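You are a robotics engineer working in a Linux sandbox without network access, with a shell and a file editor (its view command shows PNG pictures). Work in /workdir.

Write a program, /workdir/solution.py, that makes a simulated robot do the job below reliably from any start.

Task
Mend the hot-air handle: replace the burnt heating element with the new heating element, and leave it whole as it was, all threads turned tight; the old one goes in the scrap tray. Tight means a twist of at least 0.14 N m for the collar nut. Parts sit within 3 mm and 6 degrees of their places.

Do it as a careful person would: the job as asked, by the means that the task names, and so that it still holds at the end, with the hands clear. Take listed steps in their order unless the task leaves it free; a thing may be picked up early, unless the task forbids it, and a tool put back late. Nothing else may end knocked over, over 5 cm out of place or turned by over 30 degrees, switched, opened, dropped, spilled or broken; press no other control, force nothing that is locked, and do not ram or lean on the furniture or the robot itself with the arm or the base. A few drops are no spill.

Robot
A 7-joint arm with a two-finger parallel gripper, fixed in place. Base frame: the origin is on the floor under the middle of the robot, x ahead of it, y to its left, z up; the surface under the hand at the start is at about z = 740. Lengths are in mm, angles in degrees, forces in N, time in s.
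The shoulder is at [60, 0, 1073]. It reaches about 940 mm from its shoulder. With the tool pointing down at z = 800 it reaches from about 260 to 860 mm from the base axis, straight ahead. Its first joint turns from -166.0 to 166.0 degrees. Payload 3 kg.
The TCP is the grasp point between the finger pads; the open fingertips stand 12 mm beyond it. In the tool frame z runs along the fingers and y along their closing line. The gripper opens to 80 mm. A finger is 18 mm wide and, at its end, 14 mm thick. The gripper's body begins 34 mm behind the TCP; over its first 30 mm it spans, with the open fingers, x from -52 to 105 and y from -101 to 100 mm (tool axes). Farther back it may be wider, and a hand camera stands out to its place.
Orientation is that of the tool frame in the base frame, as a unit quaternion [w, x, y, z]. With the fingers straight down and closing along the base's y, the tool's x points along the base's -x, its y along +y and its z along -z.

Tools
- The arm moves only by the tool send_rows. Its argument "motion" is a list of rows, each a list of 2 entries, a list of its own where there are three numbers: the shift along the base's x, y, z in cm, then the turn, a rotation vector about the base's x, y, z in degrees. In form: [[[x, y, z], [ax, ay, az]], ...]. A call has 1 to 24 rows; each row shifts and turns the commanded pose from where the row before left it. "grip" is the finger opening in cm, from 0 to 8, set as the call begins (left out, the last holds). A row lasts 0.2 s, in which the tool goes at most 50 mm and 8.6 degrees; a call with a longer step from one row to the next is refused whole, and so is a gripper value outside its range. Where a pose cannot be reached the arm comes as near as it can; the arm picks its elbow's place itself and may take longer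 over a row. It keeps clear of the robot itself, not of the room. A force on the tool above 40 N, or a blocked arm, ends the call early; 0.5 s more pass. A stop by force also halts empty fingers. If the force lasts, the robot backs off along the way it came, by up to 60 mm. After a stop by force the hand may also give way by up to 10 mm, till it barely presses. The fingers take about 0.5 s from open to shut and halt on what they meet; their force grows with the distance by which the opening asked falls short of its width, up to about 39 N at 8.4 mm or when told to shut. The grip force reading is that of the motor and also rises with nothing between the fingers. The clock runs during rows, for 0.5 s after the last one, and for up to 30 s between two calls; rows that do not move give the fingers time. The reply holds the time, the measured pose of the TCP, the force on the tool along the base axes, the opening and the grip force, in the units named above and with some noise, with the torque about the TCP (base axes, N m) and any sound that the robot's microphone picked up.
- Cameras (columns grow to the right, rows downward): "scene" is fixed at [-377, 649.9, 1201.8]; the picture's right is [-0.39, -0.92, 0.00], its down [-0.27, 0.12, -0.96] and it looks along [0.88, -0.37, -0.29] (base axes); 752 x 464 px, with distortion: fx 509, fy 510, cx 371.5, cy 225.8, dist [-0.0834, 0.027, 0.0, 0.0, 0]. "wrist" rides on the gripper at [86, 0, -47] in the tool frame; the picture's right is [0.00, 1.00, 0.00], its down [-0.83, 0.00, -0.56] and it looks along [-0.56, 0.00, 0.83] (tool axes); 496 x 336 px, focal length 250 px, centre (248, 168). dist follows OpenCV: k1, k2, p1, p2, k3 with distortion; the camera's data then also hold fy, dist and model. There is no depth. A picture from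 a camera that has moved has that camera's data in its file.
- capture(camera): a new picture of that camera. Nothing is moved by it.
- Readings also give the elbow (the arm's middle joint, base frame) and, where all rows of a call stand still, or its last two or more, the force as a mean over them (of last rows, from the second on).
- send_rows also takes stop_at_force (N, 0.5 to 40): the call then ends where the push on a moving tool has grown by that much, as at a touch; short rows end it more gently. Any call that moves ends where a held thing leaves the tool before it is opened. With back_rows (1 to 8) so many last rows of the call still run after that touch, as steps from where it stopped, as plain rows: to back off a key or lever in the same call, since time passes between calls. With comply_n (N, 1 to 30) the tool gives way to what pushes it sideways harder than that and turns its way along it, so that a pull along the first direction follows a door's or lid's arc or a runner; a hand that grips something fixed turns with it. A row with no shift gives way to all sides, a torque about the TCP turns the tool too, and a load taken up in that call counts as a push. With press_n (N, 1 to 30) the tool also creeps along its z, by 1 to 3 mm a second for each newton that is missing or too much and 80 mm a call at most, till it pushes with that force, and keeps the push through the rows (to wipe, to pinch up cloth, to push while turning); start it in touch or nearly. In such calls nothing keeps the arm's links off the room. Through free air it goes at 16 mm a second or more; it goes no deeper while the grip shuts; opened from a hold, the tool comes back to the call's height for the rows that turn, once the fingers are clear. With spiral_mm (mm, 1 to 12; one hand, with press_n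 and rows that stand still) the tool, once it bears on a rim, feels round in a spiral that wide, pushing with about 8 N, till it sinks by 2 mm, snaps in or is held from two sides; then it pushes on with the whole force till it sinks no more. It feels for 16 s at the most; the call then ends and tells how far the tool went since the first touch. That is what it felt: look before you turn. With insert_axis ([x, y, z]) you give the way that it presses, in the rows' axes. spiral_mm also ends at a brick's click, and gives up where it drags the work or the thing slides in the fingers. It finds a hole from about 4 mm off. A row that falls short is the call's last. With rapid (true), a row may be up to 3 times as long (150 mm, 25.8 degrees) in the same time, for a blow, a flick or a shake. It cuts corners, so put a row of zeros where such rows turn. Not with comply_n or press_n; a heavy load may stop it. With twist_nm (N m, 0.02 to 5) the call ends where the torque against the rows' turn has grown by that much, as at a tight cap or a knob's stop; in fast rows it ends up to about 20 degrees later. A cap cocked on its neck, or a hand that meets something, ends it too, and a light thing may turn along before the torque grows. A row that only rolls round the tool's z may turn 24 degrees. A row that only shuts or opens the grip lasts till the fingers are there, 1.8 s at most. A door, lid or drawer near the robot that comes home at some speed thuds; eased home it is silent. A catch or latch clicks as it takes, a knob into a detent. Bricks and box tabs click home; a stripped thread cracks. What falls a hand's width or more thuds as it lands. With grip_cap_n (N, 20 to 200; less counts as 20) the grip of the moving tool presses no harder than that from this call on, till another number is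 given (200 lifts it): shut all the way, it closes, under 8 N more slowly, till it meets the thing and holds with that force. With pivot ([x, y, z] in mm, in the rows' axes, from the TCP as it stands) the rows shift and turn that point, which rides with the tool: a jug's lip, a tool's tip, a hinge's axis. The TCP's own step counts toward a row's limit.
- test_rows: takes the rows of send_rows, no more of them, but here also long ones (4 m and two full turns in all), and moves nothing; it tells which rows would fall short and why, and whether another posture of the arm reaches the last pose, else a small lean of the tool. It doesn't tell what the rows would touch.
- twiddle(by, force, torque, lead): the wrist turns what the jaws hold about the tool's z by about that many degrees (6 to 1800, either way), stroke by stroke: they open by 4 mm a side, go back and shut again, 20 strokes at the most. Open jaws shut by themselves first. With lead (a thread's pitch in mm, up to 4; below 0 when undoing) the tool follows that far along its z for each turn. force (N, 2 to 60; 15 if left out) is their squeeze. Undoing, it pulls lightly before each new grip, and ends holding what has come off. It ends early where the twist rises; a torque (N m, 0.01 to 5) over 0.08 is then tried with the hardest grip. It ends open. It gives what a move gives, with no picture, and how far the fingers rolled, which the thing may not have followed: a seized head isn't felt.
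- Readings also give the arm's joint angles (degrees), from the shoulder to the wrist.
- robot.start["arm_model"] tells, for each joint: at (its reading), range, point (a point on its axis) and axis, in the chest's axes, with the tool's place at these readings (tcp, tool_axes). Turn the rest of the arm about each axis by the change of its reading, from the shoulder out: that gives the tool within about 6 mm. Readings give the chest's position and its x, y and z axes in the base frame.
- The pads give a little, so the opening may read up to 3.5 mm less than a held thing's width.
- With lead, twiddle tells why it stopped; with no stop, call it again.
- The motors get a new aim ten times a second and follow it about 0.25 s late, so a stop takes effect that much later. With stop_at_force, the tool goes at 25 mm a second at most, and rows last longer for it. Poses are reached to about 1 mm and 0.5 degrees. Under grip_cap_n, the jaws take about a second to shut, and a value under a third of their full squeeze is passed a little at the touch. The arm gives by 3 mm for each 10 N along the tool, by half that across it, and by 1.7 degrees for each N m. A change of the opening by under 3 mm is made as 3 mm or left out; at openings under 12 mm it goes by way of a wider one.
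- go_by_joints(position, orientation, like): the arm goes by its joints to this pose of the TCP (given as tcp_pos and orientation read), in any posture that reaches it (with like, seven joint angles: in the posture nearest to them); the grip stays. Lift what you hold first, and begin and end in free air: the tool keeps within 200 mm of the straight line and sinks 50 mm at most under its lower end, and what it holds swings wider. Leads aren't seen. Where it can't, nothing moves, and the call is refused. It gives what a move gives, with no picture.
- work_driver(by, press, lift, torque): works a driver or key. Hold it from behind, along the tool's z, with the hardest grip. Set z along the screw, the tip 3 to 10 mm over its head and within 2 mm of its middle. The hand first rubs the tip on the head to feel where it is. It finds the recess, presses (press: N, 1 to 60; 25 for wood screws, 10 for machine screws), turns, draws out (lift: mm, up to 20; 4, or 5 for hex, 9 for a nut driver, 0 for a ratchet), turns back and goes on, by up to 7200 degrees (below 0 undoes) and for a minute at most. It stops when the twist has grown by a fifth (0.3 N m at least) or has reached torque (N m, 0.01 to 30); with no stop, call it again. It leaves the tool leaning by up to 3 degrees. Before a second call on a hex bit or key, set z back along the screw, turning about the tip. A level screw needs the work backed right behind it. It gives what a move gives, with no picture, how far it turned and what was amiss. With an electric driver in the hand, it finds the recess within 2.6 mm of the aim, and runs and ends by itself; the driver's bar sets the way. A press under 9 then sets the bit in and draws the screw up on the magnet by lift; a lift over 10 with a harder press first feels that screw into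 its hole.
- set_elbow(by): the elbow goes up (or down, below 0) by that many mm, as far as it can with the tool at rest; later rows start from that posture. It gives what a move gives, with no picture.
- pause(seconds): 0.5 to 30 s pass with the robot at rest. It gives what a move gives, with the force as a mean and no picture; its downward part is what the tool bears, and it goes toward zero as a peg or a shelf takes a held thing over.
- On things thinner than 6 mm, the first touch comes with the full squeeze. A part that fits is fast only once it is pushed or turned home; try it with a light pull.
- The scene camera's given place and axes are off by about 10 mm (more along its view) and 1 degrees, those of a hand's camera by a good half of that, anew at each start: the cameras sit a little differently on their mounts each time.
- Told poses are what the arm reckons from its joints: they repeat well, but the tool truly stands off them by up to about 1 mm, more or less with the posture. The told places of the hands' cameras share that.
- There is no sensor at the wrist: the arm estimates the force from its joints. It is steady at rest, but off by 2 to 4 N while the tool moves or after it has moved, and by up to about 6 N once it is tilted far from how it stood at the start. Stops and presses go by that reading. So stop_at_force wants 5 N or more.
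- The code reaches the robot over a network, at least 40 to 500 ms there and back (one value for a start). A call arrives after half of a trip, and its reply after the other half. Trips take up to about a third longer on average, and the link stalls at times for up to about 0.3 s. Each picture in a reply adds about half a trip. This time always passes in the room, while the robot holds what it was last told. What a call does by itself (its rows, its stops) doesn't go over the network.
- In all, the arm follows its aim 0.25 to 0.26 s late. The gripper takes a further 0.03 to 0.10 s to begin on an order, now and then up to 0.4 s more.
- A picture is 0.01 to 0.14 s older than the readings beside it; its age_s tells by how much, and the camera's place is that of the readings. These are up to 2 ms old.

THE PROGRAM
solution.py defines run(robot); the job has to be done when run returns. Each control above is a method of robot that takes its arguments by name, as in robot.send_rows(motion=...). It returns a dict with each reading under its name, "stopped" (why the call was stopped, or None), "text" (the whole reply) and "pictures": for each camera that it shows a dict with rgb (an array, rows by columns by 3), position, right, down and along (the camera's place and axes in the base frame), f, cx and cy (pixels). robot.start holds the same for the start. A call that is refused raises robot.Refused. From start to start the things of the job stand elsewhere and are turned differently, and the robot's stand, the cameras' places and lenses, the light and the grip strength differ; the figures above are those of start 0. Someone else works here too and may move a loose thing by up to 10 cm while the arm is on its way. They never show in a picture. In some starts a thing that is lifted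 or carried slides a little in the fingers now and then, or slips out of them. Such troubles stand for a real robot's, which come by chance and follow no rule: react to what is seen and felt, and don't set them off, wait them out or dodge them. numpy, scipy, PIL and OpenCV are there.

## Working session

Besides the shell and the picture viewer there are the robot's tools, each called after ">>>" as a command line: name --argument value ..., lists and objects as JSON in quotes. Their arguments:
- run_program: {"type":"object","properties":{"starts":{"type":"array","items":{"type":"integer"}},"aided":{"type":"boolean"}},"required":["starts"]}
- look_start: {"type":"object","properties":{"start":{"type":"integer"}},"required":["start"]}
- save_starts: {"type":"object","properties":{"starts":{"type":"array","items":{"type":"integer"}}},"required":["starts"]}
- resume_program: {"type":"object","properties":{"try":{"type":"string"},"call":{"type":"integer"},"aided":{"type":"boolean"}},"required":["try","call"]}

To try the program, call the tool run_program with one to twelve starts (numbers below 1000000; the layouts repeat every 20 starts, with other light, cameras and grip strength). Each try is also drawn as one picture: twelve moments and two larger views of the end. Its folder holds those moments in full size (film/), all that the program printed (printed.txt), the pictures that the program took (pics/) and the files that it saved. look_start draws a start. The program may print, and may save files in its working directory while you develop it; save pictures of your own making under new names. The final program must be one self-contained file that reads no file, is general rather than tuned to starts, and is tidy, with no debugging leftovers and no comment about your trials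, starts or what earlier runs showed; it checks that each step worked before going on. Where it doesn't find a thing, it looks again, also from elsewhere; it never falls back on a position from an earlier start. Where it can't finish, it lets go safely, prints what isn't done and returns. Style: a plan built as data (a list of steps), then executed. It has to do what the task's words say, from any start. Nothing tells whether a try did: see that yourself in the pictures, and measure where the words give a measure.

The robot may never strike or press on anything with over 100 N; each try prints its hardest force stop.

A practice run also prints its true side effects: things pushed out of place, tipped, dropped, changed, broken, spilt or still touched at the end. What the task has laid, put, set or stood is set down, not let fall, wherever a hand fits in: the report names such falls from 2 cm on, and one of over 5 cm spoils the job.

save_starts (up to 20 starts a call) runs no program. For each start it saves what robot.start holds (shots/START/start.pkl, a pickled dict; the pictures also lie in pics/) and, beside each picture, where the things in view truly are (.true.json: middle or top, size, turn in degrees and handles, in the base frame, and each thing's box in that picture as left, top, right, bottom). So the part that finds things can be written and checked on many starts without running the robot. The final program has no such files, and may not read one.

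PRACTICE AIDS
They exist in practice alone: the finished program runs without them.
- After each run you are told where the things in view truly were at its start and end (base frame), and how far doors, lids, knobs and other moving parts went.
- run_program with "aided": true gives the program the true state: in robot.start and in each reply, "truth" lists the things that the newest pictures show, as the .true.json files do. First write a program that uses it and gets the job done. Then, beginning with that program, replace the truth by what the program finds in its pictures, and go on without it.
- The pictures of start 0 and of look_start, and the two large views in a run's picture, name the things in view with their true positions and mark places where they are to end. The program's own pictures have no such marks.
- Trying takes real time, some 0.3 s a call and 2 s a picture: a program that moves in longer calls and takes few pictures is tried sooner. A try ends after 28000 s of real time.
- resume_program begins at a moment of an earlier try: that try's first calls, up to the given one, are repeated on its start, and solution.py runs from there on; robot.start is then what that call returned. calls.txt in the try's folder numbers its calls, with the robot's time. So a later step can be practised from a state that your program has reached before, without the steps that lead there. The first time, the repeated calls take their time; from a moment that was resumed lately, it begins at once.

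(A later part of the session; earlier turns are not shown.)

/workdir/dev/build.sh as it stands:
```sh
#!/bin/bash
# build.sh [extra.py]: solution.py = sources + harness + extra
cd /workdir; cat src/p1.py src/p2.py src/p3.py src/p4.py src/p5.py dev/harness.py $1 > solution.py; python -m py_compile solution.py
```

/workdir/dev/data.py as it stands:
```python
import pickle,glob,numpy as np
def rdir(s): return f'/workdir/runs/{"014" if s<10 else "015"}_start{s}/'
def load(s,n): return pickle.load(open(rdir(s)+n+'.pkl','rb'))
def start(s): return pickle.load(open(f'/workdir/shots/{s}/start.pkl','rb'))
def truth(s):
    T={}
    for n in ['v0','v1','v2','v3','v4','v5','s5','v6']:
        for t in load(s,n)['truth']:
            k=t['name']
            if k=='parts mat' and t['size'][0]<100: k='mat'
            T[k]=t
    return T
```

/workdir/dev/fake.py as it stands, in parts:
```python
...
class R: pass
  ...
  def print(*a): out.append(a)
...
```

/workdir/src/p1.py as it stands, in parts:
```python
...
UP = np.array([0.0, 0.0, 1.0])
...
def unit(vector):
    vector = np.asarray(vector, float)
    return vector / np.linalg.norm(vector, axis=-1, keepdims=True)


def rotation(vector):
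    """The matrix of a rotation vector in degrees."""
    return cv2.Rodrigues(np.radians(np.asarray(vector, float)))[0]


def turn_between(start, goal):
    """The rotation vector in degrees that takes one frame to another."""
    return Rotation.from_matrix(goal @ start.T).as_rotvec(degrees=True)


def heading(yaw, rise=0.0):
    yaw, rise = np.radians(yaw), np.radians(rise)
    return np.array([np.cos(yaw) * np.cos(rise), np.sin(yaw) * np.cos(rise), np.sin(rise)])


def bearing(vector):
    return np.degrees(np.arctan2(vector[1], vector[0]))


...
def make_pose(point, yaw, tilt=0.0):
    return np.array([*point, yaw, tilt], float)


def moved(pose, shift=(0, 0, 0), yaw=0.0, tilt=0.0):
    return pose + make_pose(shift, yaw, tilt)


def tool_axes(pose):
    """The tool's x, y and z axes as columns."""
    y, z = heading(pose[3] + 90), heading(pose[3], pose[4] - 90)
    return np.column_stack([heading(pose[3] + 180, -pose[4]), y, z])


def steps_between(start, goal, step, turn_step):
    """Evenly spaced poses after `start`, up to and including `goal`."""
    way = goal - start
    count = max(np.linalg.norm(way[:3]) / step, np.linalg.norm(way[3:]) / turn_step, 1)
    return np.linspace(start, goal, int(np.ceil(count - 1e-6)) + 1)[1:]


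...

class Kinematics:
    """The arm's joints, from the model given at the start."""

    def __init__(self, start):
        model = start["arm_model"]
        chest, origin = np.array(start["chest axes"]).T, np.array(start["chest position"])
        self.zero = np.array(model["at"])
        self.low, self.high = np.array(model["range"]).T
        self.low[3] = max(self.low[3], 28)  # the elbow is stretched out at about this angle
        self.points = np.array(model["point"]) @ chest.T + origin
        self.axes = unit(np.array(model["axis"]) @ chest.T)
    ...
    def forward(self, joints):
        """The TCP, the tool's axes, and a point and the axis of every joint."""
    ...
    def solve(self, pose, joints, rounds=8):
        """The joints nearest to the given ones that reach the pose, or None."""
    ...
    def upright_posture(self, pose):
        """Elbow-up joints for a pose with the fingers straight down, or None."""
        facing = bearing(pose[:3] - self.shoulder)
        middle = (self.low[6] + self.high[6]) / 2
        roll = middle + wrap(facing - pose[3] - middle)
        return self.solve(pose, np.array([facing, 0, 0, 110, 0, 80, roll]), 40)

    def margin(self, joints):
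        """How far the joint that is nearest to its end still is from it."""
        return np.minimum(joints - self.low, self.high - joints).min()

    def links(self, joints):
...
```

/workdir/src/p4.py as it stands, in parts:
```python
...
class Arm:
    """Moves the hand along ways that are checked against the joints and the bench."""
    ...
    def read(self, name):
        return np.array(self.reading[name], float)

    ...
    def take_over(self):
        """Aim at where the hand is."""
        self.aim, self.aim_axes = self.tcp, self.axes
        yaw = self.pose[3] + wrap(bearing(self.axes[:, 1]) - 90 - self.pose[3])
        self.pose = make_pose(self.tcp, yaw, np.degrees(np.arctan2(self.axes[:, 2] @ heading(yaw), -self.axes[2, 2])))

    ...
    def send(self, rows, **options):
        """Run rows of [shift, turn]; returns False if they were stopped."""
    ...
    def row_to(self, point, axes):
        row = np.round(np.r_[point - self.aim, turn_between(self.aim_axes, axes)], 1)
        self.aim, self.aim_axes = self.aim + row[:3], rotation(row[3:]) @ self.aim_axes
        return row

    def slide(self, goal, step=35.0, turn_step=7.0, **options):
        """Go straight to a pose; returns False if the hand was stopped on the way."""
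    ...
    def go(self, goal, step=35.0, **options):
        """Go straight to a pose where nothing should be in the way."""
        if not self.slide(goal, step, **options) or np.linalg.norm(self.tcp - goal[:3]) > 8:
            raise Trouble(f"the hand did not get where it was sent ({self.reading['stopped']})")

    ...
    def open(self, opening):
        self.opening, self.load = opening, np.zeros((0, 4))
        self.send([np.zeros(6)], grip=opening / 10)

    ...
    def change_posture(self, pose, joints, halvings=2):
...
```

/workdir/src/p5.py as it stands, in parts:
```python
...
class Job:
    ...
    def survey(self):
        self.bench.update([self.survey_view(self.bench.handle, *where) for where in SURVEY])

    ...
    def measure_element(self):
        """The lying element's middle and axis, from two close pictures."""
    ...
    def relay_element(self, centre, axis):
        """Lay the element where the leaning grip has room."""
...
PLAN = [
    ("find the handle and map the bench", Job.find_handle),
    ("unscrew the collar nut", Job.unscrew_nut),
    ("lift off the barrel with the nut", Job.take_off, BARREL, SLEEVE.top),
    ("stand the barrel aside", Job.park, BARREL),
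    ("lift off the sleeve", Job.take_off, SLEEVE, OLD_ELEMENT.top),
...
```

```bash
cd /workdir; cat runs/017_start0/log.txt | cut -c1-250; ls runs/017_start0 runs/017_start0/pics | head -40
```

```text
1 t3.3 slide<go<travel<survey_view<find_handle {} p[294.0, 333.9, 1070.0] F[-1.1, -1.5, 0.1] Tz-0.03 w80.1 q[ 43 -24  10 143   5  60  -4]  
2 PIC look<survey_view<find_handle [('steel barrel', [327.0, 426.0, 896.0], -45.0, 0), ('new heating ', [224.0, 421.0, 747.0], 5.0, 90), ('collar nut', [327.0, 426.0, 856.0], -45.0, 0)]
3 t6.1 slide<go<travel<survey_view<find_handle {} p[217.3, 458.8, 1049.7] F[-0.1, 0.2, 1.2] Tz-0.03 w80.1 q[ 39 -10  30 132   6  56  64]  
4 PIC look<survey_view<find_handle [('steel barrel', [327.0, 426.0, 896.0], -45.0, 0), ('new heating ', [224.0, 421.0, 747.0], 5.0, 90), ('collar nut', [327.0, 426.0, 856.0], -45.0, 0)]
5 t10.4 slide<go<travel<survey_view<find_handle {} p[417.6, 327.5, 1049.9] F[-2.0, -0.4, 2.0] Tz-0.06 w80.1 q[ 37  -9   4 132   0  56 -69]  
6 PIC look<survey_view<find_handle [('steel barrel', [327.0, 426.0, 896.0], -45.0, 0), ('new heating ', [224.0, 421.0, 747.0], 5.0, 90), ('collar nut', [327.0, 426.0, 856.0], -45.0, 0)]
7 t12.5 slide<go<travel<survey_view<find_handle {} p[339.3, 426.8, 975.2] F[-1.5, -0.9, 2.0] Tz0.02 w80.1 q[ 44   0  12 132   0  46 -69]  
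8 PIC look<survey_view<find_handle [('steel barrel', [327.0, 426.0, 896.0], -45.0, 0), ('new heating ', [224.0, 421.0, 747.0], 5.0, 90), ('collar nut', [327.0, 426.0, 856.0], -45.0, 0)]
9 t15.6 slide<go<travel<survey_view<find_handle {} p[339.3, 426.6, 975.1] F[-1.0, -2.1, 0.5] Tz-0.05 w80.1 q[ 43   0  12 133   0  46   0]  
10 PIC look<survey_view<find_handle [('steel barrel', [327.0, 426.0, 896.0], -45.0, 0), ('new heating ', [224.0, 421.0, 747.0], 5.0, 90), ('collar nut', [327.0, 426.0, 856.0], -45.0, 0)]
11 t18.7 slide<go<travel<survey_view<find_handle {} p[339.3, 426.6, 975.2] F[1.0, -1.0, 1.1] Tz0.03 w80.1 q[ 43   0  13 133   0  46  70]  
12 PIC look<survey_view<find_handle [('steel barrel', [327.0, 426.0, 896.0], -45.0, 0), ('new heating ', [224.0, 421.0, 747.0], 5.0, 90), ('collar nut', [327.0, 426.0, 856.0], -45.0, 0)]
13 t25.9 slide<go<travel<reach_nut<unscrew_nut {} p[364.3, 376.9, 955.0] F[1.7, -0.5, 2.2] Tz-0.01 w80.1 q[ 135  -35  -99  139   37   44 -122]  
14 t27.2 slide<go<travel<reach_nut<unscrew_nut {} p[364.1, 377.4, 915.1] F[2.7, 0.0, 2.6] Tz0.13 w80.1 q[ 141  -38 -106  139   36   40 -125]  
15 t28.2 open<reach_nut<unscrew_nut {'grip': 5.5} p[364.1, 377.4, 915.2] F[2.6, -0.1, 2.5] Tz0.13 w55.1 q[ 141  -38 -106  139   36   40 -125]  
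16 t32.5 slide<reach_nut<unscrew_nut {'stop_at_force': 12} p[326.8, 425.1, 860.0] F[2.5, 0.4, 1.5] Tz0.16 w55.1 q[ 155  -48 -113  138   38   27 -128]  
17 t34.8 slide<go<unscrew_nut {} p[326.8, 425.1, 860.2] F[3.2, 0.7, 2.6] Tz0.03 w55.1 q[ 151  -74 -109  154   10  -32  -94]  
18 send_rows REFUSED row 1 steps farther than a row can; nothing moved
runs/017_start0:
calls.pkl
calls.txt
film
film.png
log.txt
pics
printed.txt
solution.py

runs/017_start0/pics:
000_scene.json
000_scene.png
000_wrist.json
000_wrist.png
002_wrist.json
002_wrist.png
005_wrist.json
005_wrist.png
007_wrist.json
007_wrist.png
010_wrist.json
010_wrist.png
012_wrist.json
012_wrist.png
015_wrist.json
015_wrist.png
```

```bash
cd /workdir; python - <<'E'
import pickle,numpy as np
c=pickle.load(open('runs/017_start0/calls.pkl','rb'))
print(c[0][2]['arm_model']['range'])
for n in (13,16,17): print(c[n][2]['text'][:900]); print()
E
cat dev/e5.py | head -80; grep -n "joint" runs/009_start0/printed.txt | head -5; head -c 2500 runs/010_start0/printed.txt
```

```text
[[-164.0, 164.0], [-99.0, 99.0], [-164.0, 164.0], [6.0, 174.0], [-164.0, 164.0], [-33.0, 179.0], [-209.0, 119.0]]
t: 25.9
tcp_pos: [364.3, 376.9, 955.0]
orientation: [-0.221, 0.778, -0.38, -0.449]
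ft_force: [1.7, -0.5, 2.2]
ft_torque: [0.29, 0.26, -0.01]
gripper_width: 80.1
grasp_force: 0.1
joint angles: [135.2, -35.1, -99.2, 139.7, 37.8, 44.3, -122.8]
elbow: [254.1, -78.1, 1324.0]
joints allow a turn about the tool's z of: [250.0, -150.0]
chest position: [-0.3, -0.1, 1073.1]
chest axes: [[1.0, 0.0, 0.0], [0.0, 1.0, 0.0], [0.0, 0.0, 1.0]]

t: 32.5
tcp_pos: [326.8, 425.1, 860.0]
orientation: [-0.22, 0.778, -0.38, -0.449]
ft_force: [2.5, 0.4, 1.5]
ft_torque: [0.4, 0.16, 0.16]
gripper_width: 55.1
grasp_force: 0.2
joint angles: [155.4, -48.1, -113.4, 138.3, 38.1, 27.9, -128.9]
elbow: [325.1, -38.0, 1259.8]
joints allow a turn about the tool's z of: [250.0, -140.0]
chest position: [-0.3, -0.1, 1073.1]
chest axes: [[1.0, 0.0, 0.0], [0.0, 1.0, 0.0], [0.0, 0.0, 1.0]]

t: 34.8
tcp_pos: [326.8, 425.1, 860.2]
orientation: [0.355, -0.608, 0.617, 0.352]
ft_force: [3.2, 0.7, 2.6]
ft_torque: [-0.11, 0.25, 0.03]
gripper_width: 55.1
grasp_force: 0.0
joint angles: [151.2, -74.6, -109.5, 154.2, 10.4, -32.8, -94.9]
elbow: [371.1, -82.0, 1131.0]
out of reach, approached as far as the arm can: row 7 (row 7: joint 6 at its end (1 is at the shoulder); short by 0.0 mm and 5.0 degrees)
joints allow a turn about the tool's z of: [220.0, -140.0]
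chest position: [-0.3, -0.1, 1073.1]
chest axes: [[1.0, 0.0, 0.0], [0.0, 1.0, 0.0], [0.0, 0.0, 1.0]]

def run(robot):
    a=B(robot); K=Kin(robot.start)
    H=np.array([327,426,740.]); rad=np.degrees(np.arctan2(H[1],H[0]-60)); u=np.array([.707,.707,0]); v=np.array([-.707,.707,0])
    a.go(a.cp+Z*120)
    R=down(45); p=H+Z*260
    q,ok=K.ik(p,R,[rad,0,0,125,0,60,10]); a.joints(p,R,q); a.show()
    G=H+Z*155
    a.go(G+Z*40,grip=4.0); a.go(G,step=15); a.fine(G); a.show(); a.snap('s0')
    a.rows([O],grip=0,grip_cap_n=20); a.show('closed')
    a.go(G+Z*10,step=2,hold=3); a.show('up'); a.truth('s1','wrist',['mica'])
    a.go(G+Z*75,step=10,hold=3); a.show('up'); a.truth('s2','wrist',['mica'])
    S=H-u*60-v*125
    a.go(S+Z*230); a.go(S+Z*60); a.show()
    for z in (40,38,37,36,35):
        a.go(S+Z*z,step=3,hold=3); a.show(z)
    a.rows([O],grip=4.0); a.go(S+Z*250); a.truth('s3','wrist',['mica'])
    a.go(G+Z*80); a.go(G+Z*40); a.snap('e0'); a.go(G,step=15); a.fine(G); a.show(); a.snap('e1')
    a.rows([O],grip=0,grip_cap_n=200); a.rows([O]*3); a.show('closed')
    for z in range(1,13):
        a.go(G+Z*z,step=2,hold=2); a.show(z); print(a.last['text'].split('\n')[-1] if 'sound' in a.last['text'] else '',end='')
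    a.go(G+Z*30,step=10,hold=3); a.show('up'); a.truth('e2','wrist',['burnt'])
    T=np.array([454,408,744.])
    a.go(G+Z*60); a.go(T+Z*200,down(45)); a.go(T+Z*90,down(45)); a.snap('e3')
    a.go(T+Z*42,step=10,stop_at_force=6); a.show(); a.rows([O],grip=4.0); a.go(T+Z*200); a.truth('e4','wrist',['burnt'])
    a.go(H+Z*220)
    for yaw,pit in ((45,0),(45,20),(85,20)):
        a.look(H+Z*118,120,yaw,pit); a.show(); a.snap(f'sock{yaw}_{pit}')
    a.go(H+Z*220,down(45))
(1.5, 0, 0) start 0.8 -0.1 end -0.4 -0.7 1.0 [-0.5 -0.5  1.6] dt 3.8 stopped in row 3: it sank and bears again, or is held from two sides; the commanded pose is now the measured one
 t 351.4 p [327.1, 425.0, 896.3] rv [ 0.2  0.  44.8] F [-1.9, -0.1, 2.3] T [0.04, -0.07, -0.05] w 15.1 38.8 q [41.9, 8.9, 15.6, 137.0, -3.9, 34.4, 15.8] stopped in row 3: it sank and bears again, or is held from two sides; the commanded pose is now the measured one
t: 351.4
tcp_pos: [327.1, 425.0, 896.3]
orientation: [0.0, -0.381, 0.925, 0.002]
ft_force: [-1.9, -0.1, 2.3]
mean force: [-2.75, -0.49, 7.07]
ft_torque: [0.04, -0.07, -0.05]
gripper_width: 15.1
grasp_force: 38.8
joint angles: [41.9, 8.9, 15.6, 137.0, -3.9, 34.4, 15.8]
elbow: [139.9, 102.1, 1373.1]
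joints allow a turn about the tool's z of: [100.0, -230.0]
the tool went since the first touch: [-0.3, -1.3, -5.8]
chest position: [-0.3, -0.1, 1073.1]
chest axes: [[1.0, 0.0, 0.0], [0.0, 1.0, 0.0], [0.0, 0.0, 1.0]]
stopped in row 3: it sank and bears again, or is held from two sides; the commanded pose is now the measured one
    T burnt heating element [327.0, 425.0, 883.0] [15.0, 15.0, 55.0] -45.0 0 [855.0, 910.0]
(0, 2, 0) start -0.1 2.1 end 0.6 -0.7 0.9 [0.6 0.1 1.6] dt 5.6 stopped in row 3: it sank and bears again, or is held from two sides; the commanded pose is now the measured one
 t 362.8 p [327.8, 425.7, 896.2] rv [ 0.1  0.  44.8] F [-0.5, -0.8, 1.9] T [0.1, 0.01, 0.0] w 15.1 39.4 q [41.7, 9.0, 15.8, 136.9, -4.1, 34.4, 15.9] stopped in row 3: it sank and bears again, or is held from two sides; the commanded pose is now the measured one
    T burnt heating element [327.0, 426.0, 883.0] [15.0, 15.0, 55.0] -45.0 1 [855.0, 911.0]
(-1.5, -1.5, 4) start -2.2 -1.8 end -11.2 -0.8 -3.9 [-1.9 -0.3  1. ] dt 15.1 stopped in row 3: it sank and bears again, or is held from two sides; the commanded pose is now the measured one
 t 383.8 p [319.5, 417.3, 891.4] rv [-0.8  0.5 48.7] F [-2.1, -0.8, 1.3] T [0.05, -0.08, -0.14] w 15.1 39.0 q [41.2, 8.4, 16.7, 138.4, -4.8, 34.5, 12.9] stopped in row 3: it sank and bears again, or is held from two sides; the commanded pose is now the measured one
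    T burnt heating element [318.0, 416.0, 879.0] [15.0, 15.0, 55.0] -41.0 9 [851.0, 908.0]
(1, 1, 8) start 1.3 0.4 end -4.6 -3.3 -4.8 [ 0.8 -0.3  0.9] dt 11.5 stopped in row 3: it sank and bears again, or is held from two sides; the commanded pose is now the measured one
 t 401.1 p [326.0, 420.2, 890.5] rv [-0.8  1.2 52.6] F [-0.4, -0.9, 1.3] 
```

View /workdir/runs/017_start0/film.png

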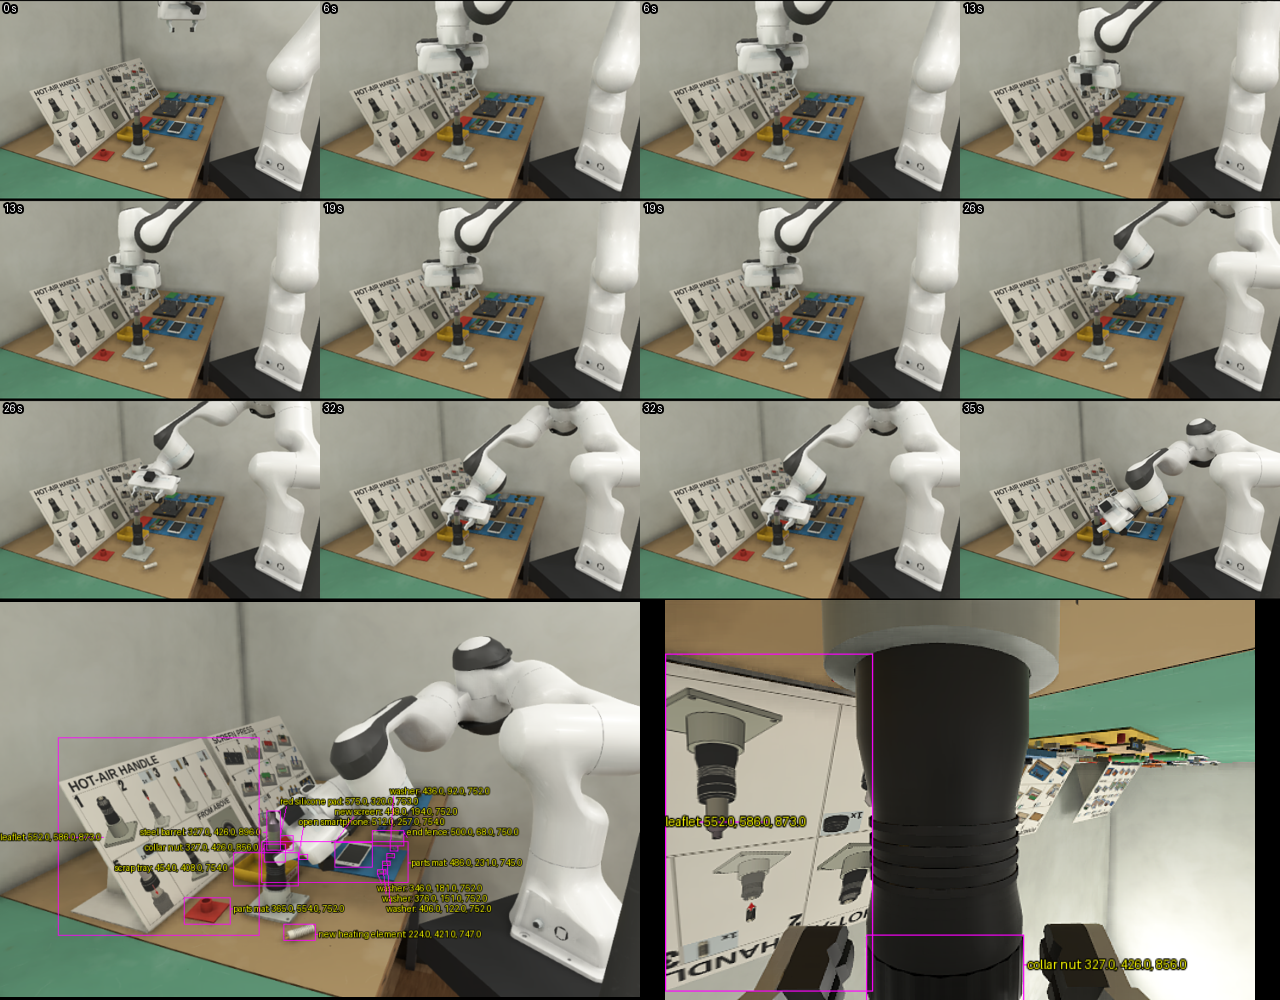

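```bash
cd /workdir/dev; cat > g1.py <<'E'
from fake import *
c=pickle.load(open('../runs/017_start0/calls.pkl','rb')); K=Kinematics(c[0][2])
prev=c[0][2]
for n,(name,k,r) in enumerate(c):
    if name!='send_rows': continue
    q=np.array(prev['joint angles']); p,R,_,_=K.forward(q)
    for row in k['motion']:
        p=p+np.array(row[0])*10; R=rotation(row[1])@R
        yaw=bearing(R[:,1])-90; pose=make_pose(p,yaw,np.degrees(np.arctan2(R[:,2]@heading(yaw),-R[2,2])))
        q2=K.solve(pose,q)
        if q2 is None: break
        q=q2
    print(n,q,np.array(r['joint angles'])); prev=r
E
python g1.py; cat e3.py | head -50; grep -n " q " ../runs/006_start0/printed.txt | sed 's/.* q /q /' | head -12
```

```text
1 [ 44. -25.  10. 144.   5.  61.  -4.] [ 43. -25.  11. 144.   5.  61.  -4.]
3 [ 40. -11.  30. 132.   7.  57.  65.] [ 40. -11.  30. 132.   7.  57.  64.]
5 [ 38.  -9.   4. 132.   1.  57. -70.] [ 38.  -9.   5. 132.   1.  57. -70.]
7 [ 45.   1.  12. 133.  -0.  46. -70.] [ 44.   1.  13. 133.  -0.  46. -70.]
9 [ 45.   1.  12. 133.  -0.  46.   0.] [ 44.   1.  13. 133.   0.  46.   0.]
11 [ 44.   1.  12. 133.  -1.  46.  71.] [ 44.   1.  13. 133.  -0.  46.  70.]
13 [  88.   13.  -57.  135.   74.   78. -143.] [ 135.  -35.  -99.  140.   38.   44. -123.]
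14 [ 142.  -39. -107.  139.   36.   41. -126.] [ 142.  -39. -107.  139.   37.   40. -126.]
15 [ 142.  -39. -107.  139.   37.   41. -126.] [ 142.  -39. -107.  140.   37.   40. -126.]
16 [ 155.  -48. -113.  138.   38.   28. -129.] [ 155.  -48. -113.  138.   38.   28. -129.]
17 [ 147.  -87.  -98.  147.   51.  -28. -141.] [ 151.  -75. -110.  154.   10.  -33.  -95.]
def run(robot):
    a=B(robot); K=Kin(robot.start)
    H=np.array([327,426,740.]); rad=np.degrees(np.arctan2(H[1],H[0]-60))
    a.show()
    a.rows([((0,0,0.04),(0,0,0))]*24); a.rows([((0,0,0.04),(0,0,0))]*24); a.show('48x0.04')
    a.rows([((0,0,0.14),(0,0,0))]*14); a.show('14x0.14')
    a.rows([((0,0,-2),(0,0,0))]); a.show('-2')
    for i in range(5): a.rows([((0,0,0.3),(0,0,0))]); a.show('.3')
    a.sync()
    N=H+Z*124
    for k in range(6):
        a.go(N,tilted(rad+20,60),grip=5.5); a.fine(N)
        a.rows([O],grip=0,grip_cap_n=30); a.show('closed')
        a.go(None,tilted(rad+120,60),rstep=7); a.show('turned'); print(a.last['text'].split('\n')[-1] if 'sound' in a.last['text'] else '')
        a.rows([O]*3); f0=np.array(a.last['ft_force']); p0=a.p
        a.rows([((0,0,3),(0,0,0)),O,O,O]); print('  pull',np.round(a.p-p0,1),np.round(a.last['ft_force']-f0,1))
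        a.truth(keys=['nut'])
        free=a.p[2]-p0[2]>1
        a.rows([((0,0,-3),(0,0,0)),O])
        a.rows([O],grip=5.5); a.truth(keys=['nut'])
        if free: break
q [34.2, 36.3, 10.3, 105.7, 33.1, 86.9, -150.5] None
q [34.2, 36.3, 10.3, 105.7, 33.1, 86.9, -150.5] None
q [34.1, 36.4, 10.3, 105.4, 33.0, 87.1, -150.4] None
q [34.1, 36.7, 10.3, 105.3, 33.0, 87.0, -150.5] None
q [34.1, 36.6, 10.3, 105.4, 33.0, 87.0, -150.5] None
q [34.1, 36.6, 10.3, 105.4, 33.0, 87.0, -150.5] None
q [34.1, 36.5, 10.4, 105.4, 33.0, 87.0, -150.4] None
q [34.1, 36.5, 10.4, 105.4, 33.0, 87.0, -150.4] None
q [34.1, 36.5, 10.4, 105.4, 33.0, 87.0, -150.4] None
q [33.7, 12.8, 19.4, 145.0, 147.1, 37.5, -170.2] None
q [32.3, 36.0, 12.2, 106.2, 32.6, 86.3, -149.6] None
```

```bash
cd /workdir; cat > dev/x1.py <<'E'
def _run(robot):
    arm=Arm(robot); K=arm.kinematics
    def single(goal):
        for p in steps_between(arm.pose,goal,35,7):
            arm.send([arm.row_to(p[:3],tool_axes(p))]); arm.pose=p
    P=make_pose([339,427,1050],58-70)
    arm.change_posture(P,K.upright_posture(P))
    single(make_pose([364,377,1040],58+70,60))
    arm.change_posture(moved(P,UP*20),K.upright_posture(moved(P,UP*20)))
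    arm.go(P)
    arm.slide(make_pose([364,377,1040],58+70,60))
    G=make_pose([327,426,1040],58+20,60)
    q=K.solve(G,np.array([34,36,10,105,33,87,-150.]),40); print(q)
    arm.change_posture(G,q)
    for i in range(2):
        single(moved(G,yaw=100)); single(G)
    for i in range(3):
        arm.slide(moved(G,yaw=100)); arm.slide(G)
    G=make_pose([327,426,1040],58+90,-45)
    arm.change_posture(moved(G,tilt=45),K.upright_posture(moved(G,tilt=45)))
    single(G); single(moved(G,tilt=90)); single(moved(G,tilt=90,yaw=80))
E
bash dev/build.sh dev/x1.py
```

```text
(no output)
```

>>> run_program --starts '[0]'

```text
start 0: the program ran to its end; ended at 148 s after 126 calls; force stops 0; side effects: none; picture: runs/018_start0/film.png
truly, at the start (base frame, mm): steel barrel middle [327.0, 426.0, 896.0], turned -45.0 degrees; new heating element middle [224.0, 421.0, 747.0], turned 5.0 degrees; collar nut middle [327.0, 426.0, 856.0], turned -45.0 degrees; scrap top [454.0, 408.0, 744.0], turned -48.0 degrees; new screen middle [449.0, 194.0, 752.0], turned -45.0 degrees; washer middle [376.0, 151.0, 752.0], turned -45.0 degrees; washer middle [346.0, 181.0, 752.0], turned -45.0 degrees; washer middle [406.0, 122.0, 752.0], turned -45.0 degrees
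truly, at the end (base frame, mm): steel barrel middle [327.0, 426.0, 896.0], turned -45.0 degrees; new heating element middle [224.0, 421.0, 747.0], turned 5.0 degrees; collar nut middle [327.0, 426.0, 856.0], turned -45.0 degrees; scrap tray middle [454.0, 408.0, 754.0], turned -48.0 degrees; parts mat middle [365.0, 554.0, 752.0], turned -39.0 degrees; leaflet middle [552.0, 586.0, 873.0], turned -44.0 degrees; washer middle [346.0, 181.0, 752.0], turned -45.0 degrees; open smartphone middle [512.0, 257.0, 754.0], turned -45.0 degrees; new screen middle [449.0, 194.0, 752.0], turned -45.0 degrees; parts mat middle [486.0, 231.0, 745.0], turned -45.0 degrees; red silicone pad middle [575.0, 320.0, 753.0], turned -45.0 degrees; washer middle [376.0, 151.0, 752.0], turned -45.0 degrees; washer middle [406.0, 122.0, 752.0], turned -45.0 degrees
```

```bash
cd /workdir/dev; cat > g1.py <<'E'
from fake import *
c=pickle.load(open(sys.argv[1]+'/calls.pkl','rb')); K=Kinematics(c[0][2])
prev=c[0][2]
for n,(name,k,r) in enumerate(c):
    if name=='go_by_joints': print(n,'J',np.array(k['like']),np.array(r['joint angles'])); prev=r
    if name!='send_rows': continue
    q0=q=np.array(prev['joint angles']); p,R,_,_=K.forward(q)
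    for row in k['motion']:
        p=p+np.array(row[0])*10; R=rotation(row[1])@R
        yaw=bearing(R[:,1])-90; pose=make_pose(p,yaw,np.degrees(np.arctan2(R[:,2]@heading(yaw),-R[2,2])))
        q2=K.solve(pose,q)
        if q2 is None: break
        q=q2
    print(n,len(k['motion']),np.array(r['joint angles']),np.round(np.array(r['joint angles'])-q).astype(int),'SHORT' if 'out of reach' in r['text'] else ''); prev=r
E
python g1.py ../runs/018_start0
```

```text
1 J [ 57.  -5.   0. 128.   0.  57.  69.] [ 57.  -5.   0. 128.   0.  57.  69.]
2 1 [ 57.  -6.   1. 129.  -3.  56.  64.] [0 0 0 0 0 0 0] 
3 1 [ 57.  -7.   1. 131.  -6.  54.  60.] [0 0 0 0 0 0 0] 
4 1 [ 57.  -8.   1. 133.  -8.  50.  55.] [0 0 0 0 0 0 0] 
5 1 [ 57.  -9.   1. 135. -10.  47.  51.] [0 0 0 0 0 0 0] 
6 1 [ 57. -11.   1. 138. -12.  43.  46.] [0 0 0 0 0 0 0] 
7 1 [ 57. -12.   0. 140. -13.  38.  40.] [0 0 0 0 1 0 0] 
8 1 [ 57. -13.  -1. 143. -14.  34.  34.] [0 0 0 0 0 0 0] 
9 1 [ 58. -14.  -2. 145. -14.  29.  28.] [0 0 0 0 0 0 0] 
10 1 [ 59. -15.  -5. 148. -12.  23.  20.] [0 0 0 0 0 0 0] 
11 1 [ 62. -16.  -8. 150.  -9.  19.  10.] [0 0 0 0 0 0 0] 
12 1 [ 66. -17. -13. 152.  -5.  14.  -1.] [0 0 0 0 0 0 1] 
13 1 [ 75. -18. -22. 154.   2.  11. -15.] [ 1  0 -1  0  0  0 -1] 
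14 1 [ 84. -20. -32. 155.   8.   9. -28.] [0 0 0 0 0 0 0] 
15 1 [ 95. -22. -43. 155.  12.   8. -40.] [ 0  0  0  0 -1  0  1] 
16 1 [104. -28. -54. 155.  11.   8. -48.] [ 1 -1 -2  0 -3  0  2] 
17 1 [109. -32. -62. 155.  10.   9. -56.] [0 0 0 0 0 0 0] 
18 1 [113. -38. -67. 154.   8.  12. -63.] [0 0 0 0 0 0 0] 
19 1 [115. -43. -72. 153.   6.  17. -69.] [0 0 0 0 0 0 0] 
20 1 [118. -48. -76. 150.   5.  22. -75.] [0 0 0 0 0 0 0] 
21 1 [119. -52. -79. 148.   4.  29. -80.] [0 0 0 0 0 0 0] 
22 1 [121. -56. -82. 145.   3.  35. -84.] [0 0 0 0 0 0 0] 
23 1 [124. -59. -85. 141.   2.  43. -88.] [0 0 0 0 0 0 0] 
24 J [ 57.  -6.   0. 126.   0.  60.  69.] [ 60.  -6.  -4. 126.  -1.  60.  69.]
25 2 [ 60.  -5.  -3. 128.  -0.  57.  69.] [0 0 0 0 0 0 0] 
26 23 [124. -60. -85. 141.   1.  43. -88.] [ 0  1  0  0  1  0 -1] 
27 J [  37.  -15.   22.  148.  123.   24. -131.] [  35.  -15.   23.  148.  123.   24. -130.]
28 1 [  35.  -15.   21.  148.  113.   30. -127.] [0 0 0 0 0 0 0] 
29 1 [  34.  -15.   18.  148.  104.   37. -125.] [0 0 0 0 0 0 0] 
30 1 [  33.  -13.   16.  148.   97.   43. -125.] [0 0 0 0 0 0 0] 
31 1 [  32.  -12.   15.  146.   90.   49. -125.] [0 0 0 0 0 0 0] 
32 1 [  31.  -10.   14.  144.   83.   55. -126.] [0 0 0 0 0 0 0] 
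33 1 [  30.   -7.   12.  141.   77.   61. -127.] [0 0 0 0 0 0 0] 
34 1 [  30.   -4.   12.  138.   72.   66. -128.] [0 0 0 0 0 0 0] 
35 1 [  29.   -1.   11.  134.   66.   71. -129.] [0 0 0 0 0 0 0] 
36 1 [  29.    2.   11.  130.   62.   76. -131.] [0 0 0 0 0 0 0] 
37 1 [  29.    5.   11.  126.   57.   81. -132.] [0 0 0 0 0 0 0] 
38 1 [  29.    8.   11.  122.   52.   85. -133.] [0 0 0 0 0 0 0] 
39 1 [  29.   11.   11.  117.   48.   90. -135.] [0 0 0 0 0 0 0] 
40 1 [  29.   14.   12.  113.   44.   94. -137.] [0 0 0 0 0 0 0] 
41 1 [  29.   17.   13.  108.   40.   98. -139.] [0 0 0 0 0 0 0] 
42 1 [  30.   20.   14.  104.   36.  102. -141.] [0 0 0 0 0 0 0] 
43 1 [  29.   17.   13.  108.   40.   98. -139.] [0 0 0 0 0 0 0] 
44 1 [  28.   14.   12.  113.   44.   94. -137.] [0 0 0 0 0 0 0] 
45 1 [  28.   11.   12.  117.   48.   90. -135.] [0 0 0 0 0 0 0] 
46 1 [  28.    8.   12.  122.   52.   86. -133.] [0 0 0 0 0 0 0] 
47 1 [  28.    5.   12.  126.   57.   81. -132.] [0 0 0 0 0 0 0] 
48 1 [  28.    2.   12.  130.   62.   76. -130.] [0 0 0 0 0 0 0] 
49 1 [  28.   -1.   12.  134.   66.   71. -129.] [0 0 0 0 0 0 0] 
50 1 [  28.   -4.   13.  138.   72.   66. -128.] [0 0 0 0 0 0 0] 
51 1 [  29.   -7.   14.  141.   77.   61. -126.] [0 0 0 0 0 0 0] 
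52 1 [  30.  -10.   15.  144.   83.   55. -125.] [0 0 0 0 0 0 0] 
53 1 [  31.  -12.   16.  146.   90.   50. -126.] [ 0  0  0  0  0  0 -1] 
54 1 [  32.  -13.   18.  148.   97.   44. -125.] [0 0 0 0 0 0 0] 
55 1 [  33.  -15.   20.  148.  104.   37. -125.] [0 0 0 0 0 0 1] 
56 1 [  34.  -15.   22.  149.  113.   31. -126.] [0 0 0 0 0 0 0] 
57 1 [  34.  -15.   24.  148.  123.   25. -130.] [0 0 0 0 0 0 0] 
58 1 [  34.  -15.   22.  148.  113.   31. -127.] [0 0 0 0 0 0 0] 
59 1 [  33.  -15.   20.  148.  104.   37. -125.] [0 0 0 0 0 0 0] 
60 1 [  32.  -13.   18.  148.   96.   44. -125.] [0 0 0 0 0 0 0] 
61 1 [  31.  -12.   16.  146.   90.   50. -125.] [0 0 0 0 0 0 0] 
62 1 [  30.  -10.   15.  144.   83.   55. -126.] [0 0 0 0 0 0 0] 
63 1 [  29.   -7.   14.  141.   77.   61. -127.] [0 0 0 0 0 0 0] 
64 1 [  28.   -4.   13.  138.   72.   66. -128.] [0 0 0 0 0 0 0] 
65 1 [  28.   -1.   12.  134.   67.   71. -129.] [0 0 0 0 0 0 0] 
66 1 [  27.    2.   12.  130.   62.   76. -131.] [0 0 0 0 0 0 0] 
67 1 [  27.    5.   12.  126.   57.   81. -131.] [0 0 0 0 0 0 1] 
68 1 [  27.    8.   12.  122.   52.   85. -133.] [0 0 0 0 0 0 0] 
69 1 [  27.   11.   13.  117.   48.   90. -134.] [0 0 0 0 0 0 1] 
70 1 [  28.   14.   13.  113.   44.   94. -136.] [0 0 0 0 0 0 0] 
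71 1 [  28.   17.   14.  109.   39.   98. -138.] [0 0 0 0 0 0 0] 
72 1 [  29.   20.   15.  104.   35.  102. -140.] [0 0 0 0 0 0 0] 
73 1 [  28.   17.   14.  108.   39.   98. -138.] [0 0 0 0 0 0 0] 
74 1 [  27.   14.   14.  113.   44.   94. -136.] [0 0 0 0 0 0 0] 
75 1 [  27.   11.   14.  117.   48.   90. -135.] [0 0 0 0 0 0 0] 
76 1 [  26.    8.   13.  122.   52.   85. -133.] [0 0 0 0 0 0 0] 
77 1 [  26.    4.   13.  126.   57.   81. -132.] [0 0 0 0 0 0 0] 
78 1 [  26.    2.   13.  130.   62.   76. -130.] [0 0 0 0 0 0 0] 
79 1 [  26.   -1.   14.  134.   66.   71. -129.] [0 0 0 0 0 0 0] 
80 1 [  27.   -4.   14.  138.   72.   66. -128.] [0 0 0 0 0 0 0] 
81 1 [  28.   -7.   15.  141.   77.   61. -126.] [0 0 0 0 0 0 0] 
82 1 [  28.  -10.   16.  144.   83.   56. -125.] [0 0 0 0 0 0 0] 
83 1 [  30.  -12.   17.  146.   90.   50. -125.] [0 0 0 0 0 0 0] 
84 1 [  34.  -13.   16.  148.   97.   43. -125.] [ 3  0 -3  0  0 -1  0] 
85 1 [  35.  -14.   18.  148.  105.   37. -126.] [0 0 0 0 0 0 0] 
86 1 [  36.  -15.   20.  149.  113.   31. -128.] [0 0 0 0 0 0 0] 
87 1 [  36.  -15.   22.  148.  123.   24. -131.] [0 0 0 0 0 0 0] 
88 16 [  30.   20.   13.  104.   36.  103. -141.] [-1  0  2  0  0  0  0] 
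89 16 [  34.  -15.   24.  148.  123.   25. -130.] [-1  0  1  0  0  0  0] 
90 16 [  32.   20.   11.  104.   36.  103. -141.] [ 2  0 -2  0  0  0 -1] 
91 16 [  36.  -15.   22.  148.  123.   24. -131.] [-1  0  1  0  0  0  0] 
92 16 [  31.   20.   13.  104.   36.  102. -141.] [-1  0  2  0  0 -1  0] 
93 16 [  38.  -15.   21.  148.  123.   24. -131.] [ 2  0 -2  0  0  0  0] 
94 J [ 58.  -6.  -0. 130.   0.  56. -90.] [ 56.  -6.   2. 130.   0.  55. -90.]
95 1 [ 56.  -6.   4. 130.  -7.  56. -84.] [0 0 0 0 0 0 0] 
96 1 [ 56.  -5.   6. 130. -15.  57. -78.] [0 0 0 0 0 0 0] 
97 1 [ 56.  -5.   8. 129. -22.  59. -72.] [0 0 0 0 0 0 0] 
98 1 [ 56.  -3.   9. 128. -28.  62. -67.] [0 0 0 0 0 0 0] 
99 1 [ 57.  -2.  11. 128. -35.  65. -62.] [0 0 0 0 0 0 0] 
100 1 [ 58.  -1.  12. 127. -41.  69. -58.] [0 0 0 0 0 0 0] 
101 1 [ 59.   1.  13. 126. -46.  74. -54.] [0 0 0 0 0 0 0] 
102 1 [ 58.  -1.  12. 127. -40.  69. -58.] [0 0 0 0 0 0 0] 
103 1 [ 57.  -2.  11. 128. -34.  64. -63.] [0 0 0 0 0 0 0] 
104 1 [ 56.  -4.  10. 129. -27.  61. -68.] [0 0 0 0 0 0 0] 
105 1 [ 55.  -5.   8. 129. -20.  58. -74.] [0 0 0 0 0 0 0] 
106 1 [ 54.  -6.   6. 130. -12.  56. -81.] [0 0 0 0 0 0 0] 
107 1 [ 54.  -6.   5. 130.  -4.  56. -87.] [0 0 0 0 0 0 0] 
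108 1 [ 54.  -6.   3. 130.   4.  55. -94.] [0 0 0 0 0 0 0] 
109 1 [  53.   -5.    2.  130.   13.   57. -100.] [0 0 0 0 0 0 0] 
110 1 [  53.   -5.   -0.  129.   20.   59. -107.] [0 0 0 0 0 0 0] 
111 1 [  52.   -4.   -2.  128.   27.   62. -112.] [0 0 0 0 0 0 0] 
112 1 [  51.   -2.   -3.  128.   34.   65. -117.] [0 0 0 0 0 0 0] 
113 1 [  50.   -1.   -4.  127.   40.   69. -122.] [0 0 0 0 0 0 0] 
114 1 [  49.    1.   -5.  126.   46.   74. -126.] [0 0 0 0 0 0 0] 
115 1 [  49.    4.   -5.  122.   43.   78. -129.] [0 0 0 0 0 0 0] 
116 1 [  48.    6.   -5.  118.   40.   83. -133.] [0 0 0 0 0 0 0] 
117 1 [  54.    8.  -10.  115.   37.   87. -137.] [ 6  0 -6  0  1  0 -1] 
118 1 [  54.   11.  -10.  111.   34.   91. -140.] [0 0 0 0 0 0 0] 
119 1 [  54.   13.   -9.  108.   31.   95. -144.] [0 0 0 0 0 0 0] 
120 1 [  54.   15.   -8.  104.   28.   98. -148.] [0 0 0 0 0 0 0] 
121 1 [  54.   17.   -7.  101.   24.  101. -152.] [0 0 0 0 0 0 0] 
122 1 [  54.   19.   -6.   98.   21.  104. -156.] [0 0 0 0 0 0 0] 
123 1 [  55.   20.   -5.   96.   18.  106. -160.] [0 0 0 0 0 0 0] 
124 1 [  55.   22.   -3.   94.   14.  108. -164.] [0 0 0 0 0 0 0] 
125 1 [  56.   23.   -2.   92.   10.  109. -168.] [0 0 0 0 0 0 0] 
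126 1 [  56.   23.   -1.   91.    6.  110. -173.] [0 0 0 0 0 0 0] 
```

```bash
cd /workdir; python - <<'E'
p='src/p1.py'; s=open(p).read()
s=s.replace('''        """How far the joint that is nearest to its end still is from it."""
        return np.minimum(joints - self.low, self.high - joints).min()
''','''        """How far the posture is from a joint's end, or from having its elbow swung out."""
        points = self.forward(joints)[2]
        reach = unit(points[5] - self.shoulder)
        elbow, up = (unit(np.cross(reach, v)) for v in (points[3] - self.shoulder, UP))
        swivel = np.degrees(np.arccos(np.clip(elbow @ up, -1, 1)))
        return min(np.minimum(joints - self.low, self.high - joints).min(), MOST_SWIVEL - swivel)
''')
s=s.replace('''

class Kinematics:''','''MOST_SWIVEL = 42.0


class Kinematics:''',1)
open(p,'w').write(s)
p='src/p4.py'; s=open(p).read()
s=s.replace('''        if not self.slide(goal, step, **options) or np.linalg.norm(self.tcp - goal[:3]) > 8:
            raise''','''        if (not self.slide(goal, step, **options) or np.linalg.norm(self.tcp - goal[:3]) > 8
                or np.linalg.norm(turn_between(self.axes, tool_axes(goal))) > 3):
            self.take_over()
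            raise''')
open(p,'w').write(s)
E
cat > dev/x2.py <<'E'
def peek(job):
    job.survey()
    views,c,a=job.measure_element()
    job.relay_element(c,a)
    job.measure_element()
PLAN.append(("peek",peek))
E
cd dev; time python fake.py | cut -c1-200; cd ..; bash dev/build.sh dev/x2.py
```

```text
0 502 (20, 120) B [-110. -110.    0.    0.] S [-190.  230.    0.    0.] T [  77. -102.   -2.  -40.] G [-66.  81.  50. -45.] 23 15.0 0.0 lay [-84. 235. 159. -45.] 1.2
1 533 (20, 120) B [-130.  -90.    0.    0.] S [-190.   30.   90.    0.] T [  58. -101.    4.  -40.] G [ 90. 154.  48.  15.] 38 8.0 -28.0 lay [-128.  102.  102.   15.] 1.2
2 600 (20, 120) B [-150.  -90.    0.    0.] S [-90.  50.   0.   0.] T [  75. -102.   -2.  -40.] G [ 96.   2. 134.   0.] 23 -8.0 0.0 lay [-115.  136.  -48.    0.] 1.1
3 534 (20, 120) B [-130.  -90.    0.    0.] S [-190.   30.   90.    0.] T [ 59. -99.   9. -40.] G [113.  84.   3.   0.] 23 0.0 0.0 lay [-90. 110.  99.   0.] 0.9
4 691 (30, 110) B [-150.  -90.    0.    0.] S [-170.   70.    0.    0.] T [  57.  -97. -122.  -40.] G [ 36. 115. -68.  15.] 38 15.0 28.0 lay [-159.  220.  136.   15.] 2.1
5 580 (20, 120) B [-150.  -90.    0.    0.] S [-90.  50.   0.   0.] T [  54. -105.    4.  -40.] there is no free place to lay the new element 28.0
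6 477 (20, 120) B [-90. -90.   0.   0.] S [-150.  130.    0.    0.] T [  66. -100.    4.  -40.] G [ 38. 105. 151. -45.] 23 -8.0 0.0 lay [-34. 237. 124. -45.] 1.1
7 660 (20, 120) B [-150.  -90.    0.    0.] S [-130.   70.    0.    0.] T [ 52. -97. -35. -40.] G [ 53.  59. 101. -30.] 30 -15.0 -15.0 lay [-179.  122.  126.  -30.] 1.3
8 455 (20, 120) B [-130.  110.    0.    0.] S [-190.  230.   90.    0.] T [  76. -102.    6.  -40.] G [-106.  -81.  -62.  -15.] 23 0.0 0.0 lay [-70. 230. -11. -15.] 1.2
9 627 (20, 120) B [-190. -110.   90.    0.] S [-190.  130.    0.    0.] T [  30. -103. -144.  -40.] G [-90. -31.  78.  15.] 30 -15.0 -15.0 lay [-96. 124. 156.  15.] 1.0
10 556 (20, 120) B [-150.  -90.    0.    0.] S [-150.   70.    0.    0.] T [ 59. -99.  -7. -40.] there is no free place to lay the new element 23.0
11 600 (20, 120) B [-150.  -90.    0.    0.] S [-130.   70.    0.    0.] T [ 88. -93.   0. -40.] G [121.   7.  -7. -15.] 23 0.0 0.0 lay [-190.  110.  -73.  -15.] 1.1
12 563 (20, 120) B [-170. -110.   90.    0.] S [-150.  230.    0.    0.] T [  58. -100.    5.  -40.] G [-89.  36.  82. -45.] 23 -15.0 0.0 lay [-96. 123. -26. -45.] 0.9
13 674 (20, 120) B [-150.  -90.    0.    0.] S [-90.  50.   0.   0.] T [  61.  -84. -123.  -40.] there is no room to grip the new element 2.0
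14 627 (20, 120) B [-190. -110.   90.    0.] S [-150.  230.    0.    0.] T [  56. -107.  -30.  -40.] G [-80.  40. -53.   0.] 23 -8.0 0.0 lay [-145.  104.  126.    0.] 0.9
15 496 (20, 120) B [-110.  -90.    0.    0.] S [-130.   70.    0.    0.] T [ 70. -93.  -4. -40.] G [112.  -4. -37.   0.] 30 0.0 15.0 lay [-110.  130.   93.    0.] 0.8
16 501 (20, 120) B [-110.  -50.    0.    0.] S [-170.   70.   90.    0.] T [  68. -105.   -2.  -30.] there is no room to grip the new element 1.2
17 675 (20, 120) B [-130.  -90.    0.    0.] S [-190.  -10.   90.    0.] T [  93. -107.  150.  -30.] G [  84.    1. -168.    0.] 23 0.0 0.0 lay [-170.   90.  123.    0.] 1.1
18 612 (20, 120) B [ 10. 110. -90.   0.] S [-190.  130.    0.    0.] T [ 112.  -79. -117.  -40.] G [-122.  -29.   69.    0.] 23 0.0 0.0 lay [-150.   90.  -60.    0.] 0.9
19 611 (20, 120) B [-130.  -90.    0.    0.] S [-190.  -10.   90.    0.] T [ 69. -99.   6. -30.] G [125. 171.  27.   0.] 23 0.0 0.0 lay [-110.  130.  121.    0.] 0.9
real	1m12.776s
user	1m11.776s
sys	0m0.452s
```

>>> run_program --starts '[0]' --aided true

```text
start 0: the program ran to its end; ended at 363 s after 210 calls; force stops 0; side effects: none; picture: runs/019_start0/film.png
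truly, at the start (base frame, mm): steel barrel middle [327.0, 426.0, 896.0], turned -45.0 degrees; new heating element middle [224.0, 421.0, 747.0], turned 5.0 degrees; collar nut middle [327.0, 426.0, 856.0], turned -45.0 degrees; scrap top [454.0, 408.0, 744.0], turned -48.0 degrees; new screen middle [449.0, 194.0, 752.0], turned -45.0 degrees; washer middle [376.0, 151.0, 752.0], turned -45.0 degrees; washer middle [346.0, 181.0, 752.0], turned -45.0 degrees; washer middle [406.0, 122.0, 752.0], turned -45.0 degrees
truly, at the end (base frame, mm): mica sleeve middle [43.0, 467.0, 767.0], turned 45.0 degrees; steel barrel middle [327.0, 269.0, 778.0], turned -45.0 degrees; new heating element middle [112.0, 538.0, 747.0], turned 84.0 degrees; collar nut middle [327.0, 269.0, 749.0], turned -29.0 degrees; scrap tray middle [454.0, 408.0, 754.0], turned -48.0 degrees; leaflet middle [552.0, 586.0, 873.0], turned -44.0 degrees; power bank lid middle [202.0, 983.0, 765.0], turned -45.0 degrees; washer middle [346.0, 181.0, 752.0], turned -45.0 degrees
```

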